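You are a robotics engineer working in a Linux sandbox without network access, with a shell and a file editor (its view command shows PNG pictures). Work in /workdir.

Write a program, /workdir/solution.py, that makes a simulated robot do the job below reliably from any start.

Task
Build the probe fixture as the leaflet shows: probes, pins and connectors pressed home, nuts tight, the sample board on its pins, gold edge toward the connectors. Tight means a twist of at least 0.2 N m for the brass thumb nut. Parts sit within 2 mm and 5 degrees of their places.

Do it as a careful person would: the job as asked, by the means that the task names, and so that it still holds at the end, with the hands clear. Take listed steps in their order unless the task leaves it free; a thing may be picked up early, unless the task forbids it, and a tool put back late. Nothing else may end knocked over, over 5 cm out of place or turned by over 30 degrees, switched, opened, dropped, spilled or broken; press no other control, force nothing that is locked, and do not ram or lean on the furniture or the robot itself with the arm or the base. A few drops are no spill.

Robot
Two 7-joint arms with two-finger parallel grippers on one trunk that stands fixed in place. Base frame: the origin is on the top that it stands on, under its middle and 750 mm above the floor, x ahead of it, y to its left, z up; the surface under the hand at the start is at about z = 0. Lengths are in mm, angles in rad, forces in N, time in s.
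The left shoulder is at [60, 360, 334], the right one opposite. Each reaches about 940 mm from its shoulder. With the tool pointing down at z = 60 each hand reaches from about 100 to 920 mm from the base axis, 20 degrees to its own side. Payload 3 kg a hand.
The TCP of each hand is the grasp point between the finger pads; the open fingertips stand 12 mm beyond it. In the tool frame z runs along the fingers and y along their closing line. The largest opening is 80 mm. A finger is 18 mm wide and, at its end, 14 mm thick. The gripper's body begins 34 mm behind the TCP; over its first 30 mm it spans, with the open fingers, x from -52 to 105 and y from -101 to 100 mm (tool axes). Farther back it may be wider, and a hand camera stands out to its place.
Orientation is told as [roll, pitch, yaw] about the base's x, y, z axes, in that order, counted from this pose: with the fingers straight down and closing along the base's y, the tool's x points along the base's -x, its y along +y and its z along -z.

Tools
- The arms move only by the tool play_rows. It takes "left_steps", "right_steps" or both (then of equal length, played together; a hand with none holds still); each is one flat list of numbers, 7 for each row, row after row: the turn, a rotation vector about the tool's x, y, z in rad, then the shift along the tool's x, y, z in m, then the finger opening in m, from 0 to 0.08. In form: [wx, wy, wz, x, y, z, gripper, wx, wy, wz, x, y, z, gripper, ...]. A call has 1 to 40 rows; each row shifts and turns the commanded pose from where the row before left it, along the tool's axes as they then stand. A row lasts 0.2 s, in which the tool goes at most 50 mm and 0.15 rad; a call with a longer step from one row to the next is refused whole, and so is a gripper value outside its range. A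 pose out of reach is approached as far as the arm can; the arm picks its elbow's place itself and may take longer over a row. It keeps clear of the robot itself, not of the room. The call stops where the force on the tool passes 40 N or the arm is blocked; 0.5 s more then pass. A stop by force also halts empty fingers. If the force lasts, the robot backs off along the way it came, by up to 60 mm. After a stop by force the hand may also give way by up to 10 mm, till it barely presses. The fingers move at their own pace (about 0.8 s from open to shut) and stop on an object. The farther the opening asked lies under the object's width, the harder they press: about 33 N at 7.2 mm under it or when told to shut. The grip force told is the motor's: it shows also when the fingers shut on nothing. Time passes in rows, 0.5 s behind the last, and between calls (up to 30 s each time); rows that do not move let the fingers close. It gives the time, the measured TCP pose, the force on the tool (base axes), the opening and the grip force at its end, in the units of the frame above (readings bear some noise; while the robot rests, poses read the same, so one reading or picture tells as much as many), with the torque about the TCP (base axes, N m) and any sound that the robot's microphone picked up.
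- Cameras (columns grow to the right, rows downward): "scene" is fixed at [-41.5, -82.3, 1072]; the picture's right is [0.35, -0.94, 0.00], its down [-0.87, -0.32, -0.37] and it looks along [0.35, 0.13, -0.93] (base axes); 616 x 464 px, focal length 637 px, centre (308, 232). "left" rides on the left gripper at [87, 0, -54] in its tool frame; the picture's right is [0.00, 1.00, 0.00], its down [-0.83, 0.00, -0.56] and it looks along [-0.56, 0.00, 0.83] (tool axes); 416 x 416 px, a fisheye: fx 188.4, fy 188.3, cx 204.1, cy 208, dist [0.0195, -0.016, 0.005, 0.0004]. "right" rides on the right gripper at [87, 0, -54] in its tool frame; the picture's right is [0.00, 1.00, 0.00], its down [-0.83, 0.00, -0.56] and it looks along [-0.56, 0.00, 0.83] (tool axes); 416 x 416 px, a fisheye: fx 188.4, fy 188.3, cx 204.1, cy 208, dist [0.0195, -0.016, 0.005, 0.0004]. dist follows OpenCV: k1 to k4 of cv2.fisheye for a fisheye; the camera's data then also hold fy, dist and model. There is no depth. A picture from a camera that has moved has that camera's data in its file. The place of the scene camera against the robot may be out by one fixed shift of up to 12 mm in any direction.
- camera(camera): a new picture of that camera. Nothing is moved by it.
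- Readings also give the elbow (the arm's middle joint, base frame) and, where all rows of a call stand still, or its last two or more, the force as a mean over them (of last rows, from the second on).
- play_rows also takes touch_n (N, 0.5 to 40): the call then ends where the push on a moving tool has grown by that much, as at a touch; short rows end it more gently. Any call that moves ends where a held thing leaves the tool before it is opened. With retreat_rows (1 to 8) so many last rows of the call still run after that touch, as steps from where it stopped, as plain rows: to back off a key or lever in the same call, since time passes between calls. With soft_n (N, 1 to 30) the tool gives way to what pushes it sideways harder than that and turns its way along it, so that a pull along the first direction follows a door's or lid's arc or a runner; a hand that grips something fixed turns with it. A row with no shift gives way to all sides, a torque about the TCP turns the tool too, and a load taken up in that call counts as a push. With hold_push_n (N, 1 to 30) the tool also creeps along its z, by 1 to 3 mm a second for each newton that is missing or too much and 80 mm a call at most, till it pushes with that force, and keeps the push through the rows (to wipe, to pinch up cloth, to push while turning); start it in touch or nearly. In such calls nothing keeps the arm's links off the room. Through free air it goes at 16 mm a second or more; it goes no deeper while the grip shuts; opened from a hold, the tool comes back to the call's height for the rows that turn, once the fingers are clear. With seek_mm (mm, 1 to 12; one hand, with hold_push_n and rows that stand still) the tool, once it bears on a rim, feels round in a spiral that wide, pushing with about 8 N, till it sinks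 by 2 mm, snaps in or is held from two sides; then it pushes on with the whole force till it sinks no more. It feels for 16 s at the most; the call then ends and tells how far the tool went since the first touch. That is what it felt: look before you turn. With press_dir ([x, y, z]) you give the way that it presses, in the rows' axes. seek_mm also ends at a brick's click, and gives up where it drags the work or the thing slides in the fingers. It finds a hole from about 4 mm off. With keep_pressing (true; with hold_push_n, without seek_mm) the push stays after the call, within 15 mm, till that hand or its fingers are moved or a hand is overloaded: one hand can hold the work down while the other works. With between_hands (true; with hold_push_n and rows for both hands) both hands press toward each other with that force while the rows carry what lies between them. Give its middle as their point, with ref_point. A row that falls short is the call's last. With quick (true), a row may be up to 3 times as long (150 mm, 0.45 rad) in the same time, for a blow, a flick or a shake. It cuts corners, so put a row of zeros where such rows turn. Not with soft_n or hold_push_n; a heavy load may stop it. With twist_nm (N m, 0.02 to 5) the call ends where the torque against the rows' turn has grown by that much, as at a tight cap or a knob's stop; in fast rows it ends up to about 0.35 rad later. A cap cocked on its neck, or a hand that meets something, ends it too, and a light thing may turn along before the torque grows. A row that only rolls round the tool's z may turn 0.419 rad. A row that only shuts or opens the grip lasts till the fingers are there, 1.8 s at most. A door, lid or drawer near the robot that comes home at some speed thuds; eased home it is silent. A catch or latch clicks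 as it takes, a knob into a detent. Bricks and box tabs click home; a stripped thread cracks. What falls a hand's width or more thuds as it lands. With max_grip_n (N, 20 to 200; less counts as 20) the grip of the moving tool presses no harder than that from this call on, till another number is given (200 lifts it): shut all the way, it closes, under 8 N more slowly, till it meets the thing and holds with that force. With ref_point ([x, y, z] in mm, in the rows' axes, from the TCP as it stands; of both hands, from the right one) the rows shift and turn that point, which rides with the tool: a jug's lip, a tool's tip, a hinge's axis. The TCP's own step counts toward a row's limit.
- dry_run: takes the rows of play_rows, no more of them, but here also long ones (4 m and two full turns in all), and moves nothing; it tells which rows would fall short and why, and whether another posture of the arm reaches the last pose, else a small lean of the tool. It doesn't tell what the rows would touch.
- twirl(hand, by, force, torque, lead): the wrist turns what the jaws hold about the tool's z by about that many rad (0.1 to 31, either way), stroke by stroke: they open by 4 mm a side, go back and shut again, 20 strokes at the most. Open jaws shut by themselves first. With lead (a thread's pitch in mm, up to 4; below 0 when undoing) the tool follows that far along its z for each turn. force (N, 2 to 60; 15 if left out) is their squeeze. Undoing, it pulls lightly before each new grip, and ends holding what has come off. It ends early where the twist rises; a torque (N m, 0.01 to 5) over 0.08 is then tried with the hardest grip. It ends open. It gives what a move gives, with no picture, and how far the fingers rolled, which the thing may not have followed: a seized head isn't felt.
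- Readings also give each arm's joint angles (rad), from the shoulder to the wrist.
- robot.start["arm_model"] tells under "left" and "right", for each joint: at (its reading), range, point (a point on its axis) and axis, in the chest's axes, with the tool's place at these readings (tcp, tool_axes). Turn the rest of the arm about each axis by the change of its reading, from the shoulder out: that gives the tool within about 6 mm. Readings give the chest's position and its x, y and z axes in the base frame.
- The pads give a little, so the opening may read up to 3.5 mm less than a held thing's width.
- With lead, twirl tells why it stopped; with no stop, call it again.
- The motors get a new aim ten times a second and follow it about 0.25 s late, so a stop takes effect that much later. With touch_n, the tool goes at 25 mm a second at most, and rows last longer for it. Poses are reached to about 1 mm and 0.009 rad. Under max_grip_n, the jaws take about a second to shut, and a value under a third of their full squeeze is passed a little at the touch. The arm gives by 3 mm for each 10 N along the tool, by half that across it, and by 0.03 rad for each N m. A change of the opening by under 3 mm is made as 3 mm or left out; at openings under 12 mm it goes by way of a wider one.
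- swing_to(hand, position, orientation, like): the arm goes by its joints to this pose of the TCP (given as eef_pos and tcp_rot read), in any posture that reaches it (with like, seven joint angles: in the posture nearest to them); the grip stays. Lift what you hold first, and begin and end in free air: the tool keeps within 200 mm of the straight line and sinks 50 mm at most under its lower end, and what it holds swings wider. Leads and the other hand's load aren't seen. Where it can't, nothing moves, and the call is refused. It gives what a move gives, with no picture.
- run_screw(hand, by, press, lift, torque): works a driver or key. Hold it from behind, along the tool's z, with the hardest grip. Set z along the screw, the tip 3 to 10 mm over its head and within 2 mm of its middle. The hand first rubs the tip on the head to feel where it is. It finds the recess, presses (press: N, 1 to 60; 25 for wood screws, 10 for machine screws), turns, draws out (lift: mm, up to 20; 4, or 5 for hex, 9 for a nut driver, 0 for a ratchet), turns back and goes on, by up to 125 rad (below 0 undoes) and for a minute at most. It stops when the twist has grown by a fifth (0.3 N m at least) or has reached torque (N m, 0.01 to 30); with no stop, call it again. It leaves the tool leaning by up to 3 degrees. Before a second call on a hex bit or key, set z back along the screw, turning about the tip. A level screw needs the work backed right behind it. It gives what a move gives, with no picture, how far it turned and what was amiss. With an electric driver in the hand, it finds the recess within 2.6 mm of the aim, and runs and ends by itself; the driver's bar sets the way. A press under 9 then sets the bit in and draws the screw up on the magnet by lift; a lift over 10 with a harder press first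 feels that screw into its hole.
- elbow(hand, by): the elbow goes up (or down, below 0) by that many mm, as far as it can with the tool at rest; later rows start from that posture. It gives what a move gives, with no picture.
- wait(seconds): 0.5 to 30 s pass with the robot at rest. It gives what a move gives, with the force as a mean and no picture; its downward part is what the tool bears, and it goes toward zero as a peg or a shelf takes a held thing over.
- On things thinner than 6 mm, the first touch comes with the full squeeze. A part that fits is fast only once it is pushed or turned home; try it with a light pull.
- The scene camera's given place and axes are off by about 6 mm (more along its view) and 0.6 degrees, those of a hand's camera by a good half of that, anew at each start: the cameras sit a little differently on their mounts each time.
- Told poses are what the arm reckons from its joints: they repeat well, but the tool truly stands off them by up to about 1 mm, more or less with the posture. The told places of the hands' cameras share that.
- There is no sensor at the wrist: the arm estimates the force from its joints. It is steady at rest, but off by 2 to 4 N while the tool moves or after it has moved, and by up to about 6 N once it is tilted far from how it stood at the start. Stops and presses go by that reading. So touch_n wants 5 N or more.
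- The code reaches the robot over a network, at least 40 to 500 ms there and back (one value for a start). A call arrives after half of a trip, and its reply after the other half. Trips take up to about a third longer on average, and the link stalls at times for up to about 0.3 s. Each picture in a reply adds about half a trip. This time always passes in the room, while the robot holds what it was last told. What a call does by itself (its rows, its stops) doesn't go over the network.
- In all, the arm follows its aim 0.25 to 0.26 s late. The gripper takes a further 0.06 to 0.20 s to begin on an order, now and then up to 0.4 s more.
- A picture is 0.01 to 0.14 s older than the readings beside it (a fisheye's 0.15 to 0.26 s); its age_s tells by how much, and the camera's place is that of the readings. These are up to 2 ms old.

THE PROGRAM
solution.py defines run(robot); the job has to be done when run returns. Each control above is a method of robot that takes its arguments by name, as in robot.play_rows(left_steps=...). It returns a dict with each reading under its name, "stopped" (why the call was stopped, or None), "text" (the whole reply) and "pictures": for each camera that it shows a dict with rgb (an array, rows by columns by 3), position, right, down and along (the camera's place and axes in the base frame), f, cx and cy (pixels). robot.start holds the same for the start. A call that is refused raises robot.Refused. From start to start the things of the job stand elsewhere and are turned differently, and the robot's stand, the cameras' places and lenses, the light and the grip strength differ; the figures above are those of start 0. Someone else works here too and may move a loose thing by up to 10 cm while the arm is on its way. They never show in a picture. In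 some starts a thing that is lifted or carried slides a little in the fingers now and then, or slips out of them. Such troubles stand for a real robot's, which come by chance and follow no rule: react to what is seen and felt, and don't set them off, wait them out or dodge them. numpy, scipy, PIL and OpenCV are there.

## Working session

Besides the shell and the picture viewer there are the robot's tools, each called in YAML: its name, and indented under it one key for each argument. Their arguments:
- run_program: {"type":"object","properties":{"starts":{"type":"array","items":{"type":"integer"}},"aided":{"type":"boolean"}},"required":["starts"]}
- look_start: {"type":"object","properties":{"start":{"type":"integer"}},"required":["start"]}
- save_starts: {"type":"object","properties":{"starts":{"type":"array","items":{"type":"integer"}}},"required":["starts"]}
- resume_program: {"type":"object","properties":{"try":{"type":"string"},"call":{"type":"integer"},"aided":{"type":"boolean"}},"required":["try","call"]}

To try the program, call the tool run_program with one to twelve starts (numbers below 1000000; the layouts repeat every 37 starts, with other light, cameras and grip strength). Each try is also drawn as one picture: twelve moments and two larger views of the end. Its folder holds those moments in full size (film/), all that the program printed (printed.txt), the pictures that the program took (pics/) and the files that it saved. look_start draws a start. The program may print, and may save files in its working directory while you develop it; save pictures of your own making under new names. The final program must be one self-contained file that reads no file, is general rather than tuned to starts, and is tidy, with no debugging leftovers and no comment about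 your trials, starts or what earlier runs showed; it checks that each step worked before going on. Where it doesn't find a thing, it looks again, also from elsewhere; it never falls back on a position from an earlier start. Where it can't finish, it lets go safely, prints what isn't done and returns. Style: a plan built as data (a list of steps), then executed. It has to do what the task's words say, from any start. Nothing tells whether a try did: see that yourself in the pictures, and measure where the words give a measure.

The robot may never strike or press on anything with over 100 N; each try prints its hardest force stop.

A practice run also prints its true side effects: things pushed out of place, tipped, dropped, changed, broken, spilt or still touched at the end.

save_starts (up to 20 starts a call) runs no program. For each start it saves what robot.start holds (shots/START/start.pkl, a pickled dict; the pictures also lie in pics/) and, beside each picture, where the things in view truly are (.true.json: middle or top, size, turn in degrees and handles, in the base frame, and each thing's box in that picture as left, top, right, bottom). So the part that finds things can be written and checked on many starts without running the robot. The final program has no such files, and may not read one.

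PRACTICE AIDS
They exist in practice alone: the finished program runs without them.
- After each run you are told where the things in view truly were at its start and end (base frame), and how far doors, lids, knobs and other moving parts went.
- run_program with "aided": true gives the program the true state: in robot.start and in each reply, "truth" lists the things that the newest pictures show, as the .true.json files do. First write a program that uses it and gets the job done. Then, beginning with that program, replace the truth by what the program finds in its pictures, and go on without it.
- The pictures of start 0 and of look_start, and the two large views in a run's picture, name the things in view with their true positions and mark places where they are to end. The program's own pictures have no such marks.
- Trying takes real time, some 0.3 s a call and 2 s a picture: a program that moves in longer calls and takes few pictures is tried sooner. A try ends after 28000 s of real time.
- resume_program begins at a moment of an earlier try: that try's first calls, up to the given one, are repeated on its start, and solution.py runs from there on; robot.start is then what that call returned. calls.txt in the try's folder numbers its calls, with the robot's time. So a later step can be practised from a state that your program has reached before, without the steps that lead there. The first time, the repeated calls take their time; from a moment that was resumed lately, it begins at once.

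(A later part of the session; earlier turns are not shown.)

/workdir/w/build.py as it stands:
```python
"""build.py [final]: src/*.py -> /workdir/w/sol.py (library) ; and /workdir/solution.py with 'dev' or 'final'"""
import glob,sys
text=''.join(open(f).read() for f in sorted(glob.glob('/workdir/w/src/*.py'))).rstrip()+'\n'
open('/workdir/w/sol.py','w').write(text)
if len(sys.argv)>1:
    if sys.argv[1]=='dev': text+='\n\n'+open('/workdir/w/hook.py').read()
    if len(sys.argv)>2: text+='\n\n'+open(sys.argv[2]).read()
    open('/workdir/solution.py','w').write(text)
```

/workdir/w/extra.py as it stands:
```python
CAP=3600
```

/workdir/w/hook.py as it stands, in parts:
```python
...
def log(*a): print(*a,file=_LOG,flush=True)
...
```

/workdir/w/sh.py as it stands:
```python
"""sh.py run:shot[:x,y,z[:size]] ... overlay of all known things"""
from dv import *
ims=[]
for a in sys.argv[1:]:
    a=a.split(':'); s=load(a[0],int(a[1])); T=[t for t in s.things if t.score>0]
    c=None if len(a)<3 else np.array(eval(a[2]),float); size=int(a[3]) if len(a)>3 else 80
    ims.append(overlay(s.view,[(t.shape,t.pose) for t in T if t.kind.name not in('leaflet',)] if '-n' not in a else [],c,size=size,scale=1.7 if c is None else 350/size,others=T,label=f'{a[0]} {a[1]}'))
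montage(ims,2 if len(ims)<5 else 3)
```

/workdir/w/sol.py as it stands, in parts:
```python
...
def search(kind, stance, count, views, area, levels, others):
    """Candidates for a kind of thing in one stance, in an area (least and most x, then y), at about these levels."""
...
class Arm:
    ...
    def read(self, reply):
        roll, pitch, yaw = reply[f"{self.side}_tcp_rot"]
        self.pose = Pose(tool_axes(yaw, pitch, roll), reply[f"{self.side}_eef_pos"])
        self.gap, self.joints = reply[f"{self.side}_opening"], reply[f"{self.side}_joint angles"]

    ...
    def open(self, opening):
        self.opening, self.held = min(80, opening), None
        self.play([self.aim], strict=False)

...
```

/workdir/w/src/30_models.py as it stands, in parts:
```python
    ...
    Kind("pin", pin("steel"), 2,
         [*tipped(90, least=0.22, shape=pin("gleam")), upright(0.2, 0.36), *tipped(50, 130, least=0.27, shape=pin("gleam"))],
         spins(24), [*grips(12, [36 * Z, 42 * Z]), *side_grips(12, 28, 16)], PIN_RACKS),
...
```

```bash
cd /workdir/w; sed -i 's/least=0.22, shape/least=0.25, shape/; s/least=0.27, shape/least=0.28, shape/' src/30_models.py; python3 build.py; cat lg.py | head -30; python3 lg.py 031_start38 4 4 | cut -c1-190 | head -90
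```

```text
"""lg.py run from_step [to_step] [-s]: compact log"""
import sys,re,glob
f=glob.glob(f'/workdir/runs/{sys.argv[1]}')[0]+'/log.txt'; short='-s' in sys.argv; A=[a for a in sys.argv[2:] if a!='-s']
a=int(A[0]); b=int(A[1]) if len(A)>1 else a; on=False
for l in open(f):
    m=re.match(r'== STEP (\d+)',l)
    if m: on=a<=int(m[1])<=b
    if not on: continue
    l=l.rstrip()
    if short and l.startswith('  #') and not any(k in l for k in('seek','dry','camera','limit')): continue
    if short and 'check_base' in l: continue
    l=re.sub(r'STOP stopped in row \d+ \(\w+ hand\): the force on the tool changed.*?(?= the |$)','TOUCH',l)
    l=re.sub(r'STOP stopped in row \d+ \(\w+ hand\): ','STOP ',l); l=re.sub(r'the \w+ tool went since the first touch','went',l)
    l=re.sub(r"[{}']",'',l).replace('hold_push_n','push').replace('it sank and bears again, or is','sank').replace('-0.00','0').replace('0.00','0').replace('camera ','')
    l=re.sub(r' q3 \S+','',l) if '-q' not in sys.argv and 'swing' not in l else l
    print(l[:220])
== STEP 4 the blue probe at (0, 3) after call 134 at 217s
WAY 1.5 blue probe (243.4,-10.3,32.2) t0.0 y-87.7 | l c0.7 g0.0 w11 t0 z34 play13 | l c0.7 g0.0 w11 t0 z60 play7
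  #136 222s l 19r  (242.6,-10.4,88.5) (0,0,-1.79) F (-1,1,1) Mz0.20 o23.7 g0 q7 -0.54
  #137 222s left shot 30
   grasp: blue probe 0.62 (242.2,-8.6,32.2) t0.1 y77.3 TRUE (243,-10,32) t0 y-90
  #138 224s l 4r touch_n: 6 (242.2,-8.3,67.0) (0,0,-1.79) F (-1,0,1) Mz0.13 o23.7 g0 q7 -0.47
  #139 226s l 5r touch_n: 6 (242.6,-8.1,33.8) (0,0,-1.79) F (-0,1,0) Mz0.14 o23.7 g0 q7 -0.38
  #140 227s l 1r  (242.6,-8.1,33.7) (0,0,-1.79) F (-1,0,0) Mz0.13 o9.6 g32 q7 -0.38
  #141 229s l 4r  (242.2,-8.0,64.3) (0,0,-1.79) F (-2,0,-1) Mz-0.12 o9.6 g32 q7 -0.46
  #143 232s l 12r  (317.1,166.1,160.2) (0,0,-1.31) F (-2,-0,-0) Mz0.12 o9.6 g32 q7 -0.77
  #144 232s left shot 31
HOLD (317.2,165.5,158.8) t0.2 y105.1 TRUE (318,164,159) t0 y-62 tcp in part (0.6,-0.0,24.0) lean (-0.0,-0.0) best 0.35
   check_base: base 0.47 (314.1,166.0,39.2) t0.0 y-90.1 TRUE (315,165,40) t0 y-90
  #145 234s l 6r  (316.2,166.8,79.1) (0,0,-1.31) F (-1,0,-0) Mz0.14 o9.6 g32 q7 -0.66
  #146 234s left shot 32
HOLD (316.3,166.2,77.8) t0.2 y105.1 TRUE (317,165,77) t0 y-62 tcp in part (0.6,-0.1,23.9) lean (-0.0,-0.0) best 0.35
   check_base: base 0.60 (314.3,165.3,39.7) t0.0 y-90.0 TRUE (315,165,40) t0 y-90
  #147 235s l 3r  (317.1,166.0,72.8) (0,0,-1.31) F (-2,2,0) Mz0.16 o9.6 g32 q7 -0.62
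  #148 237s l 9r touch_n: 6 (317.2,166.4,70.5) (0,0,-1.31) F (0,1,1) Mz0.17 o9.6 g32 q7 -0.61 TOUCH
  #149 238s l 3r  (317.2,165.4,73.4) (0,0,-1.31) F (-0,0,-0) Mz0.14 o9.6 g32 q7 -0.62
  #150 239s l 9r touch_n: 6 (317.4,165.2,70.5) (0.01,-0.01,-1.30) F (-2,-0,2) Mz0.08 o9.6 g32 q7 -0.59 TOUCH
  #151 240s l 3r  (316.5,165.8,72.9) (0,0,-1.32) F (-0,-2,-1) Mz0.03 o9.6 g32 q7 -0.62
  #152 242s l 9r touch_n: 6 (317.2,165.7,70.4) (0,0,-1.32) F (-2,-0,-0) Mz0.20 o9.6 g32 q7 -0.61 TOUCH
  #153 243s l 3r  (316.0,166.4,72.8) (0,0,-1.30) F (-3,-0,1) Mz0.02 o9.6 g32 q7 -0.62
  #154 244s l 9r touch_n: 6 (316.6,166.7,70.3) (0,0,-1.30) F (-1,1,3) Mz0.15 o9.6 g32 q7 -0.60 TOUCH
  #155 246s l 3r  (316.8,167.8,72.7) (0,0,-1.31) F (-2,-0,0) Mz0.04 o9.6 g32 q7 -0.63
  #156 247s l 9r touch_n: 6 (316.9,167.1,69.9) (0,0,-1.31) F (-2,-2,1) Mz0.02 o9.6 g31 q7 -0.61 TOUCH
  #157 248s l 3r  (318.1,166.9,73.0) (0,0,-1.31) F (-0,1,1) Mz0 o9.6 g32 q7 -0.63
  #158 249s l 9r touch_n: 6 (317.5,166.9,69.7) (-0.01,0,-1.31) F (-5,-1,2) Mz0.05 o9.6 g32 q7 -0.62 TOUCH
  #159 251s l 3r  (317.2,165.1,73.0) (0,-0.01,-1.31) F (-2,-0,0) Mz0.07 o9.6 g31 q7 -0.62
  #160 252s l 9r touch_n: 6 (317.5,165.0,70.2) (0,-0.01,-1.31) F (-1,0,0) Mz0.15 o9.6 g32 q7 -0.60 TOUCH
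  #161 253s l 3r  (315.9,165.8,73.1) (0,0,-1.31) F (-1,0,0) Mz0.06 o9.6 g32 q7 -0.61
  #162 254s l 9r touch_n: 6 (315.6,165.8,70.0) (0,0,-1.31) F (-2,0,-0) Mz0.13 o9.6 g32 q7 -0.58 TOUCH
  #163 256s l 3r  (317.8,166.2,72.9) (-0.01,0,-1.31) F (-1,2,-1) Mz-0.02 o9.6 g32 q7 -0.64
  #164 257s l 9r touch_n: 6 (317.6,166.8,69.3) (-0.01,0,-1.31) F (-5,-0,1) Mz0.05 o9.6 g32 q7 -0.62 TOUCH
  #165 258s l 3r  (318.5,165.8,73.6) (0,0,-1.31) F (-2,1,-1) Mz0.03 o9.6 g32 q7 -0.61
  #166 260s l 9r touch_n: 6 (318.5,166.0,69.7) (0,0,-1.31) F (-0,1,-2) Mz0.11 o9.6 g32 q7 -0.59 TOUCH
  #167 261s l 2r  (318.7,166.1,74.6) (0,0,-1.31) F (-1,-1,0) Mz0.12 o9.6 g32 q7 -0.62
  #168 262s l 2r  (317.2,166.0,79.1) (0,0,-1.31) F (-1,0,0) Mz0.14 o9.6 g32 q7 -0.65
  #169 262s left shot 33
HOLD (317.4,165.4,77.9) t0.1 y105.1 TRUE (318,164,78) t1 y-61 tcp in part (0.7,0.0,23.8) lean (-0.0,-0.0) best 0.29
   check_base: base 0.61 (314.5,165.3,39.4) t0.0 y-89.9 TRUE (315,165,40) t0 y-90
  #170 263s l 3r  (317.0,165.7,72.4) (0,0,-1.31) F (-1,-1,-0) Mz0.14 o9.6 g31 q7 -0.61
  #171 265s l 9r touch_n: 6 (317.1,166.1,69.8) (0,0,-1.31) F (-1,2,-1) Mz0.13 o9.6 g32 q7 -0.58 TOUCH
  #172 266s l 3r  (317.2,165.2,72.2) (0,0,-1.31) F (-1,-0,0) Mz0 o9.6 g32 q7 -0.60
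  #173 267s l 9r touch_n: 6 (317.1,165.9,69.2) (0,0,-1.31) F (-1,2,1) Mz0.08 o9.6 g32 q7 -0.58 TOUCH
  #174 268s l 3r  (317.5,164.7,72.7) (0,0,-1.31) F (-1,0,0) Mz0.13 o9.6 g33 q7 -0.60
  #175 270s l 9r touch_n: 6 (317.5,165.1,69.7) (0,0,-1.31) F (-0,1,1) Mz0.12 o9.6 g32 q7 -0.58 TOUCH
  #176 271s l 3r  (317.6,166.4,72.7) (0,0,-1.31) F (-2,1,-0) Mz0.09 o9.6 g32 q7 -0.61
  #177 272s l 9r touch_n: 6 (317.8,166.3,69.3) (0,0,-1.31) F (-1,1,0) Mz0.08 o9.6 g32 q7 -0.58 TOUCH
  #178 274s l 3r  (316.7,166.9,72.5) (0,0,-1.31) F (-2,0,-3) Mz0.04 o9.6 g32 q7 -0.61
  #179 275s l 9r touch_n: 6 (317.3,166.7,68.6) (0,0,-1.31) F (-0,0,0) Mz0.04 o9.6 g32 q7 -0.58 TOUCH
  #180 276s l 3r  (316.0,167.4,72.8) (0,0,-1.32) F (-0,1,1) Mz-0.01 o9.6 g32 q7 -0.62
  #181 278s l 9r touch_n: 6 (316.9,167.1,69.1) (0,0,-1.32) F (-1,0,1) Mz0.07 o9.6 g32 q7 -0.59 TOUCH
  #182 279s l 3r  (316.0,165.9,72.7) (0,0,-1.31) F (-2,1,1) Mz0.06 o9.6 g32 q7 -0.61
  #183 280s l 9r touch_n: 6 (315.9,165.9,69.7) (0,0,-1.31) F (0,1,1) Mz0.06 o9.6 g32 q7 -0.58 TOUCH
  #184 281s l 3r  (318.2,164.6,72.5) (0,0,-1.30) F (-1,-1,-1) Mz0.08 o9.6 g32 q7 -0.60
  #185 283s l 9r touch_n: 6 (318.5,164.1,69.5) (0,0.01,-1.30) F (-2,-0,-0) Mz0.09 o9.6 g32 q7 -0.58 TOUCH
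  #186 284s l 3r  (316.6,164.9,72.1) (0,0,-1.30) F (-0,-0,-0) Mz0.11 o9.6 g32 q7 -0.60
  #187 285s l 9r touch_n: 6 (317.2,165.8,68.9) (0,0,-1.31) F (-0,-1,2) Mz0.10 o9.6 g32 q7 -0.60 TOUCH
  #188 286s l 3r  (316.5,166.5,72.5) (0,0,-1.31) F (-1,0,0) Mz0.06 o9.6 g32 q7 -0.63
  #189 288s l 9r touch_n: 6 (317.4,166.1,67.5) (0,0,-1.31) F (-1,2,1) Mz0.13 o9.6 g32 q7 -0.59 TOUCH
  #190 291s l 13r touch_n: 21 (316.9,166.0,59.1) (0,-0.01,-1.31) F (-4,2,20) Mz0.19 o9.6 g32 q7 -0.50  heard: snap
  #191 292s l 2r  (317.0,166.0,59.2) (0,0,-1.31) F (-3,1,7) Mz0.16 o9.6 g32 q7 -0.51
  #192 294s l 1r  (317.0,166.0,59.1) (0,0,-1.31) F (-1,-1,1) Mz0.18 o17.8 g0 q7 -0.51
  #193 295s l 4r  (316.5,166.0,109.1) (0,0,-1.31) F (-2,2,-0) Mz0.03 o17.8 g0 q7 -0.78
  #194 295s left shot 34
   check_base: base 0.56 (314.1,165.6,39.3) t0.0 y-90.0 TRUE (315,165,40) t0 y-90
   as_seen: blue probe 0.42 (316.9,165.4,58.9) t0.2 y105.0 TRUE (318,165,59) t1 y-61
   as_seen: blue probe 0.40 (316.9,165.5,61.0) t0.3 y105.0 TRUE (318,165,59) t1 y-61
   as_seen: blue probe 0.16 (316.8,165.4,65.9) t0.2 y105.0 TRUE (318,165,59) t1 y-61
```

```bash
cd /workdir/w; cat > t79.py <<'E'
import re,glob,sys,collections
for pat in sys.argv[1:]:
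  for d in sorted(glob.glob(f'/workdir/runs/{pat}')):
    L=open(d+'/log.txt').read().split('== STEP ')[1:]; out=[]
    for s in L:
        k=int(s.split()[0])
        if 1<=k<=10 or 16<=k<=19:
            lines=s.split('\n'); n=0
            for a,b in zip(lines,lines[1:]):
                m=re.search(r"(\d+)r \{'touch_n': 6\}",b)
                if m and int(m[1])>=7 and 'touch_n' not in a and re.search(r' g[1-9]\d',b): n+=1
            out.append(f"{n}{'s' if 'seek_mm' in s else ''}")
    print(d.split('/')[-1],' '.join(out))
E
python3 t79.py '027*' '031*'; grep -h "MISHAP" ../runs/031*/log.txt | sort | uniq -c; python3 lg.py 031_start48 16 19 -s | grep -B12 -A12 "get hold" | cut -c1-200
```

```text
027_start10 1 1 2 2 2 1 1 1 2s 1 2 2 2 1
027_start17 1 1 1 1 2 2 1 1 1 1s 4 2
027_start2 1 1 1 1 1s 1 1 1 1 1 2 2 1 2
027_start23 1 1 1 12s 1 1 1 1 1 1 2 2 2 2
027_start26 1 1 1 1 2 1 1 4 1 1 2 1 2 2
027_start40 1 1 2 3 1 1 1s 2 2s 2s 2 2 1 2
027_start5 1 1 4 1 3 1 1 2 1 4 2 1 2 1
027_start8 5 1 1 2 1 1 1 3 1 1 2 2 2 2
031_start23 2 2 5 1 1 1 1 4 7 2 1 2 2 2
031_start37 1 3 2 1 1 1 1 1 2 2 2 1 1 1
031_start38 1 1 1 20 1 11s 1 1 2 2 2 2 2 2
031_start41 1 6s 2 1 1 2 4 1 2 2 2 2 2 2
031_start44 1 1 1 2 1 1 0
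031_start48 2 3 1 1 1 2s 1 3 2 2 2 2 2 2
031_start50 1 1 1 1 1 2 2 1 2 2 2 2 2 2
031_start51 1 1 1 2s 1 2 1 2 2 3 2 2 1 1
      1 MISHAP the base doesn't seem to be where it was
      1 MISHAP the blue probe slipped out of the fingers
      1 MISHAP the board was laid where it can be gripped better
      1 MISHAP the fingers didn't get hold of the nut
      1 MISHAP the green connector was laid where it can be gripped better
      1 MISHAP the left arm doesn't reach the place in that posture
      1 MISHAP the nut doesn't seem to be where it was
      1 MISHAP the pin slipped out of the fingers
      1 MISHAP the plate slipped out of the fingers
      1 MISHAP the red probe slipped out of the fingers
      1 MISHAP the red probe was laid where it can be gripped better
      1 MISHAP the spacer doesn't seem to be where it was
      1 MISHAP the spacer slipped out of the fingers
== STEP 17 the nut at (86, 58) after call 472 at 792s
WAY 1.0 nut (421.8,8.0,16.1) t0.0 y-1.3 | r c0.3 g0.0 w25 t0 z24 play13 | r c0.7 g0.0 w25 t0 z86 play7
  #477 799s right shot 81
   grasp: nut 0.19 (422.0,8.7,16.4) t0.2 y-46.3
MISHAP the nut doesnt seem to be where it was
DO hunt
  #480 802s right shot 82
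  #483 807s right shot 83
NOTE nut 0.59 (421.8,8.5,16.8) t0.0 y-87.7
WAY 0.9 nut (421.8,8.5,16.8) t0.0 y-87.7 | r c0.2 g0.0 w25 t0 z25 play13 | r c0.7 g0.0 w25 t0 z86 play7
  #486 814s right shot 84
   grasp: nut 0.21 (422.5,8.4,16.9) t0.2 y136.7
MISHAP the fingers didnt get hold of the nut
DO hunt
  #498 838s left shot 85
  #501 843s left shot 86
NOTE nut 0.69 (385.9,-30.8,16.0) t0.0 y-2.1
WAY 1.0 nut (334.9,-109.9,15.7) t0.0 y-8.6 | l c0.2 g0.0 w25 t0 z23 play13 | l c0.8 g0.0 w25 t0 z86 play7
  #506 850s left shot 87
   grasp: nut 0.74 (334.5,-109.5,15.7) t0.1 y-98.9
  #513 860s left shot 88
HOLD (316.8,72.0,151.7) t0.2 y-40.4 tcp in part (-0.1,-0.0,15.9) lean (0.0,-0.0) best 0.61
  #515 861s left shot 89
HOLD (316.1,70.3,96.7) t0.3 y-40.4 tcp in part (-0.1,0.0,15.8) lean (-0.0,-0.0) best 0.40
  #522 871s left shot 90
```

```bash
cd /workdir/w; grep "NOTE nut" ../runs/031_start48/log.txt; python3 lg.py 031_start48 17 | sed -n 1,32p | cut -c1-170; python3 sh.py 031_start48:81:422,8,16:70 031_start48:82:422,8,16:70 031_start48:83:422,8,16:70 031_start48:84:422,8,16:70 031_start48:85:422,8,16:70 031_start48:86:422,8,16:70
```

```text
NOTE nut 0.68 (334.8,-59.8,15.7) t0.0 y-9.7
NOTE nut 0.66 (334.9,-109.9,15.7) t0.0 y-8.6
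NOTE nut 0.60 (351.9,-176.5,15.6) t0.0 y-3.4
NOTE nut 0.59 (421.8,8.0,16.1) t0.0 y-1.3
NOTE nut 0.59 (421.8,8.5,16.8) t0.0 y-87.7
NOTE nut 0.69 (385.9,-30.8,16.0) t0.0 y-2.1
== STEP 17 the nut at (86, 58) after call 472 at 792s
WAY 1.0 nut (421.8,8.0,16.1) t0.0 y-1.3 | r c0.3 g0.0 w25 t0 z24 play13 | r c0.7 g0.0 w25 t0 z86 play7
  #473 793s r 1r  (272.9,254.4,160.6) (0,0,-2.61) F (2,-1,2) Mz-0.10 o37.8 g0 q7 -2.06
  #474 795s r swing_to hand: right, position: [272.6303437217413, 254.6995362691722, 160.0], orientation: [0.0, 0.0, -2.6179938779914944], like: [1.2376250494919616, 0.70
  #476 799s r 18r  (422.1,8.2,78.8) (0,0,2.33) F (1,1,1) Mz-0.03 o37.8 g0 q7 -1.51
  #477 799s right shot 81
   grasp: nut 0.19 (422.0,8.7,16.4) t0.2 y-46.3
MISHAP the nut doesnt seem to be where it was
DO hunt
  #479 802s r 10r  (416.5,17.1,110.2) (0,0,2.10) F (-1,-1,2) Mz0.04 o79.7 g0 q7 -1.25
  #480 802s right shot 82
  #482 807s r 20r  (431.0,13.0,109.7) (0,0,0.52) F (-0,2,-0) Mz-0.14 o79.7 g0 q7 0.21
  #483 807s right shot 83
NOTE nut 0.59 (421.8,8.5,16.8) t0.0 y-87.7
WAY 0.9 nut (421.8,8.5,16.8) t0.0 y-87.7 | r c0.2 g0.0 w25 t0 z25 play13 | r c0.7 g0.0 w25 t0 z86 play7
  #485 814s r 23r  (421.8,8.1,79.7) (0,0,2.40) F (-0,-1,1) Mz0 o37.5 g0 q7 -1.56
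  #486 814s right shot 84
   grasp: nut 0.21 (422.5,8.4,16.9) t0.2 y136.7
  #487 815s r 4r touch_n: 6 (422.2,8.3,58.1) (0,0,2.40) F (2,-2,2) Mz0.02 o37.5 g0 q7 -1.55
  #488 817s r 5r touch_n: 6 (422.2,9.0,25.0) (0,0,2.40) F (2,-0,2) Mz-0.13 o37.5 g0 q7 -1.54
  #489 819s r 1r  (422.2,9.0,24.9) (0,0,2.40) F (2,-0,2) Mz-0.13 o0.0 g29 q7 -1.54
  #490 820s r 1r  (422.2,9.0,25.0) (0,0,2.40) F (2,-0,2) Mz-0.12 o38.1 g0 q7 -1.54
  #491 821s r 5r  (421.6,8.4,79.5) (0,0,2.40) F (-0,1,2) Mz-0.26 o38.1 g0 q7 -1.55
MISHAP the fingers didnt get hold of the nut
  #493 828s r 29r  (260.7,-740.3,340.4) (0,0,0) F (1,0,2) Mz-0.21 o38.1 g0 q7 -0.87
DO hunt
  #494 829s l 1r  (259.1,740.0,340.1) (0,0,0) F (-2,-0,-1) Mz0.12 o79.9 g0 q7 -0.45
  #495 831s l swing_to hand: left, position: [259.72730983225205, 740.0767511856658, 340.11918779641644], orientation: [0.0, 0.0, 0.0], like: [-1.0867575238691216, -0.908
  #497 838s l 29r  (432.5,8.5,110.0) (0,0,0) F (-1,0,-0) Mz0.13 o79.9 g0 q7 1.03
  #498 838s left shot 85
  #500 843s l 20r  (421.5,-2.2,109.8) (0,0,-1.57) F (-2,-2,-1) Mz-0.04 o79.9 g0 q7 -0.39
  #501 843s left shot 86
```

View /workdir/w/m.png

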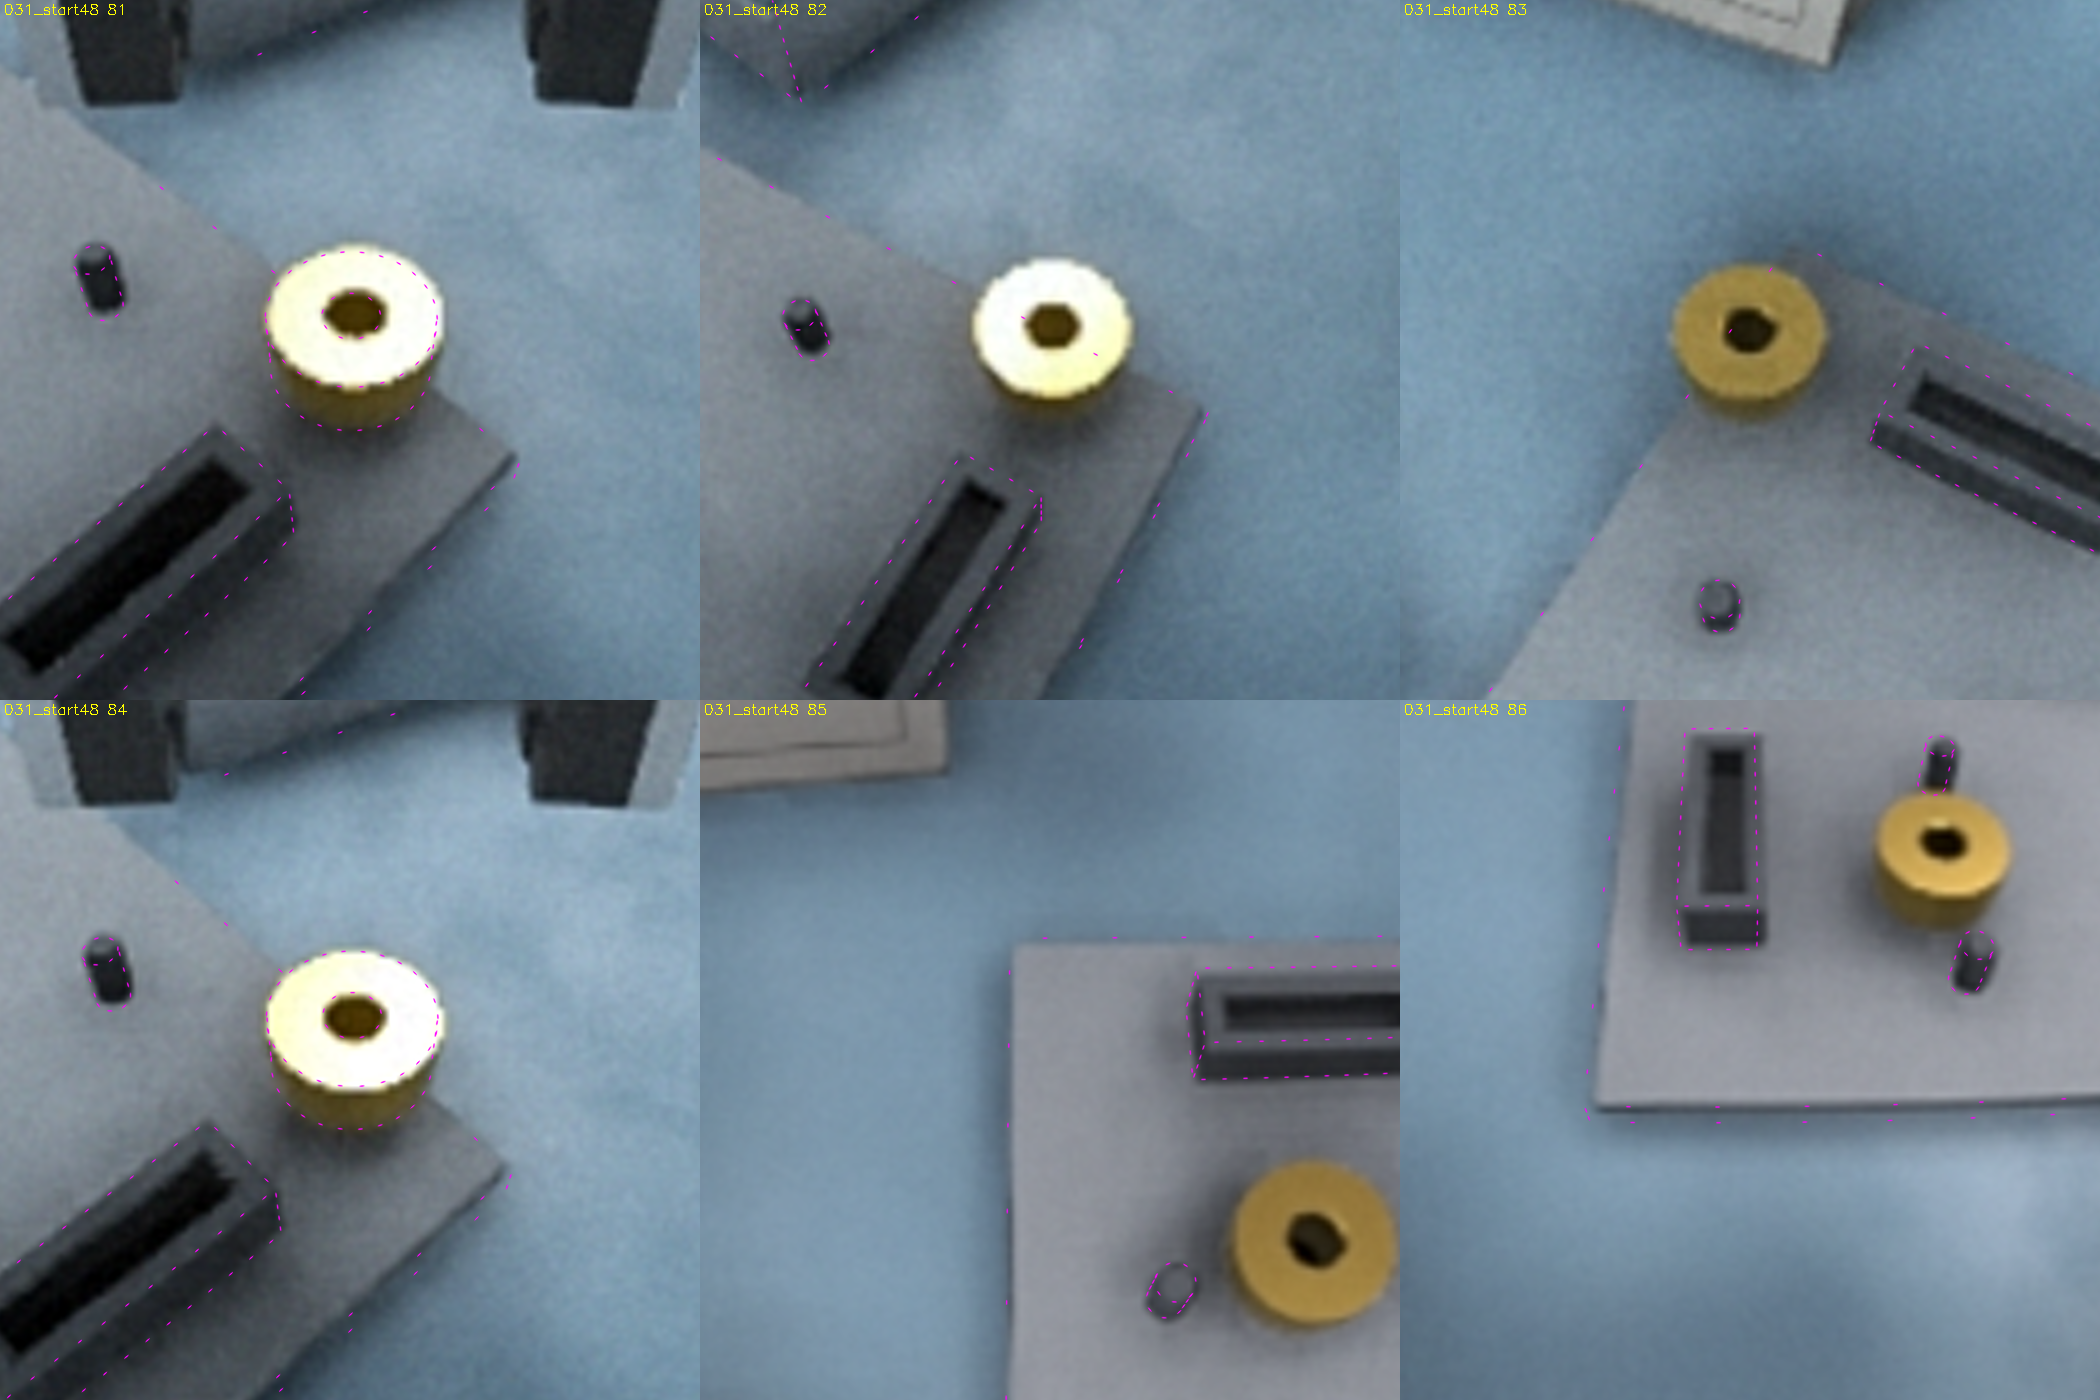

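```bash
cd /workdir/w; export OMP_NUM_THREADS=1; python3 build.py dev extra.py; python3 smoke.py 12 2>&1 | tail -2 | cut -c1-300; python3 t50.py 031_start48; rm -rf src_032; cp -r src src_032
```

```text
the red probe at (-28, 3) 14; the red probe at (28, 3) 27; the red probe at (28, 37) 40; the blue probe at (0, 3) 53; the blue probe at (-28, 37) 66; the blue probe at (0, 37) 79; the pin at (-56, 20) 92; the pin at (56, 20) 105; the grey connector at (-45, -66) 123; the green connector at (45, -66)
Traceback (most recent call last):
  File "/workdir/w/t50.py", line 16, in <module>
    b=Bench.__new__(Bench); b.things=[t for t in S[-1].things if t.kind.name in LARGE]; b.arms=Job(types.SimpleNamespace(start=pickle.load(open('/workdir/shots/0/start.pkl','rb')))).arms
                                                                                               ~~~^^^^^^^^^^^^^^^^^^^^^^^^^^^^^^^^^^^^^^^^^^^^^^^^^^^^^^^^^^^^^^^^^^^^^^^^^^^^^^^^^^^
  File "/workdir/w/sol.py", line 1141, in __init__
    self.arms, self.refused = [Arm(robot, "right"), Arm(robot, "left")], robot.Refused
                                                                         ^^^^^^^^^^^^^
AttributeError: 'types.SimpleNamespace' object has no attribute 'Refused'
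```

```bash
cd /workdir/w; export OMP_NUM_THREADS=1; sed -i 's/types.SimpleNamespace(start=/types.SimpleNamespace(Refused=KeyError,start=/' t50.py; python3 t50.py 031_start48 -v | grep -v "probe\|nut\|spacer"
```

```text
    pin 0.47 (243.6,-159.7,38.2) tilt 0 yaw -88 off 1 (0, -90.0)
    pin 0.50 (289.0,-160.0,37.9) tilt 0 yaw -89 off 0 (0, -90.0)
    grey connector 0.41 (426.5,-40.2,25.8) tilt 0 yaw -90 off 1 (0, -90.0)
    green connector 0.56 (342.8,1.8,22.3) tilt 0 yaw 78 off -1 None
031_start48 16 views cpu 7 mem 297 missing {}
```

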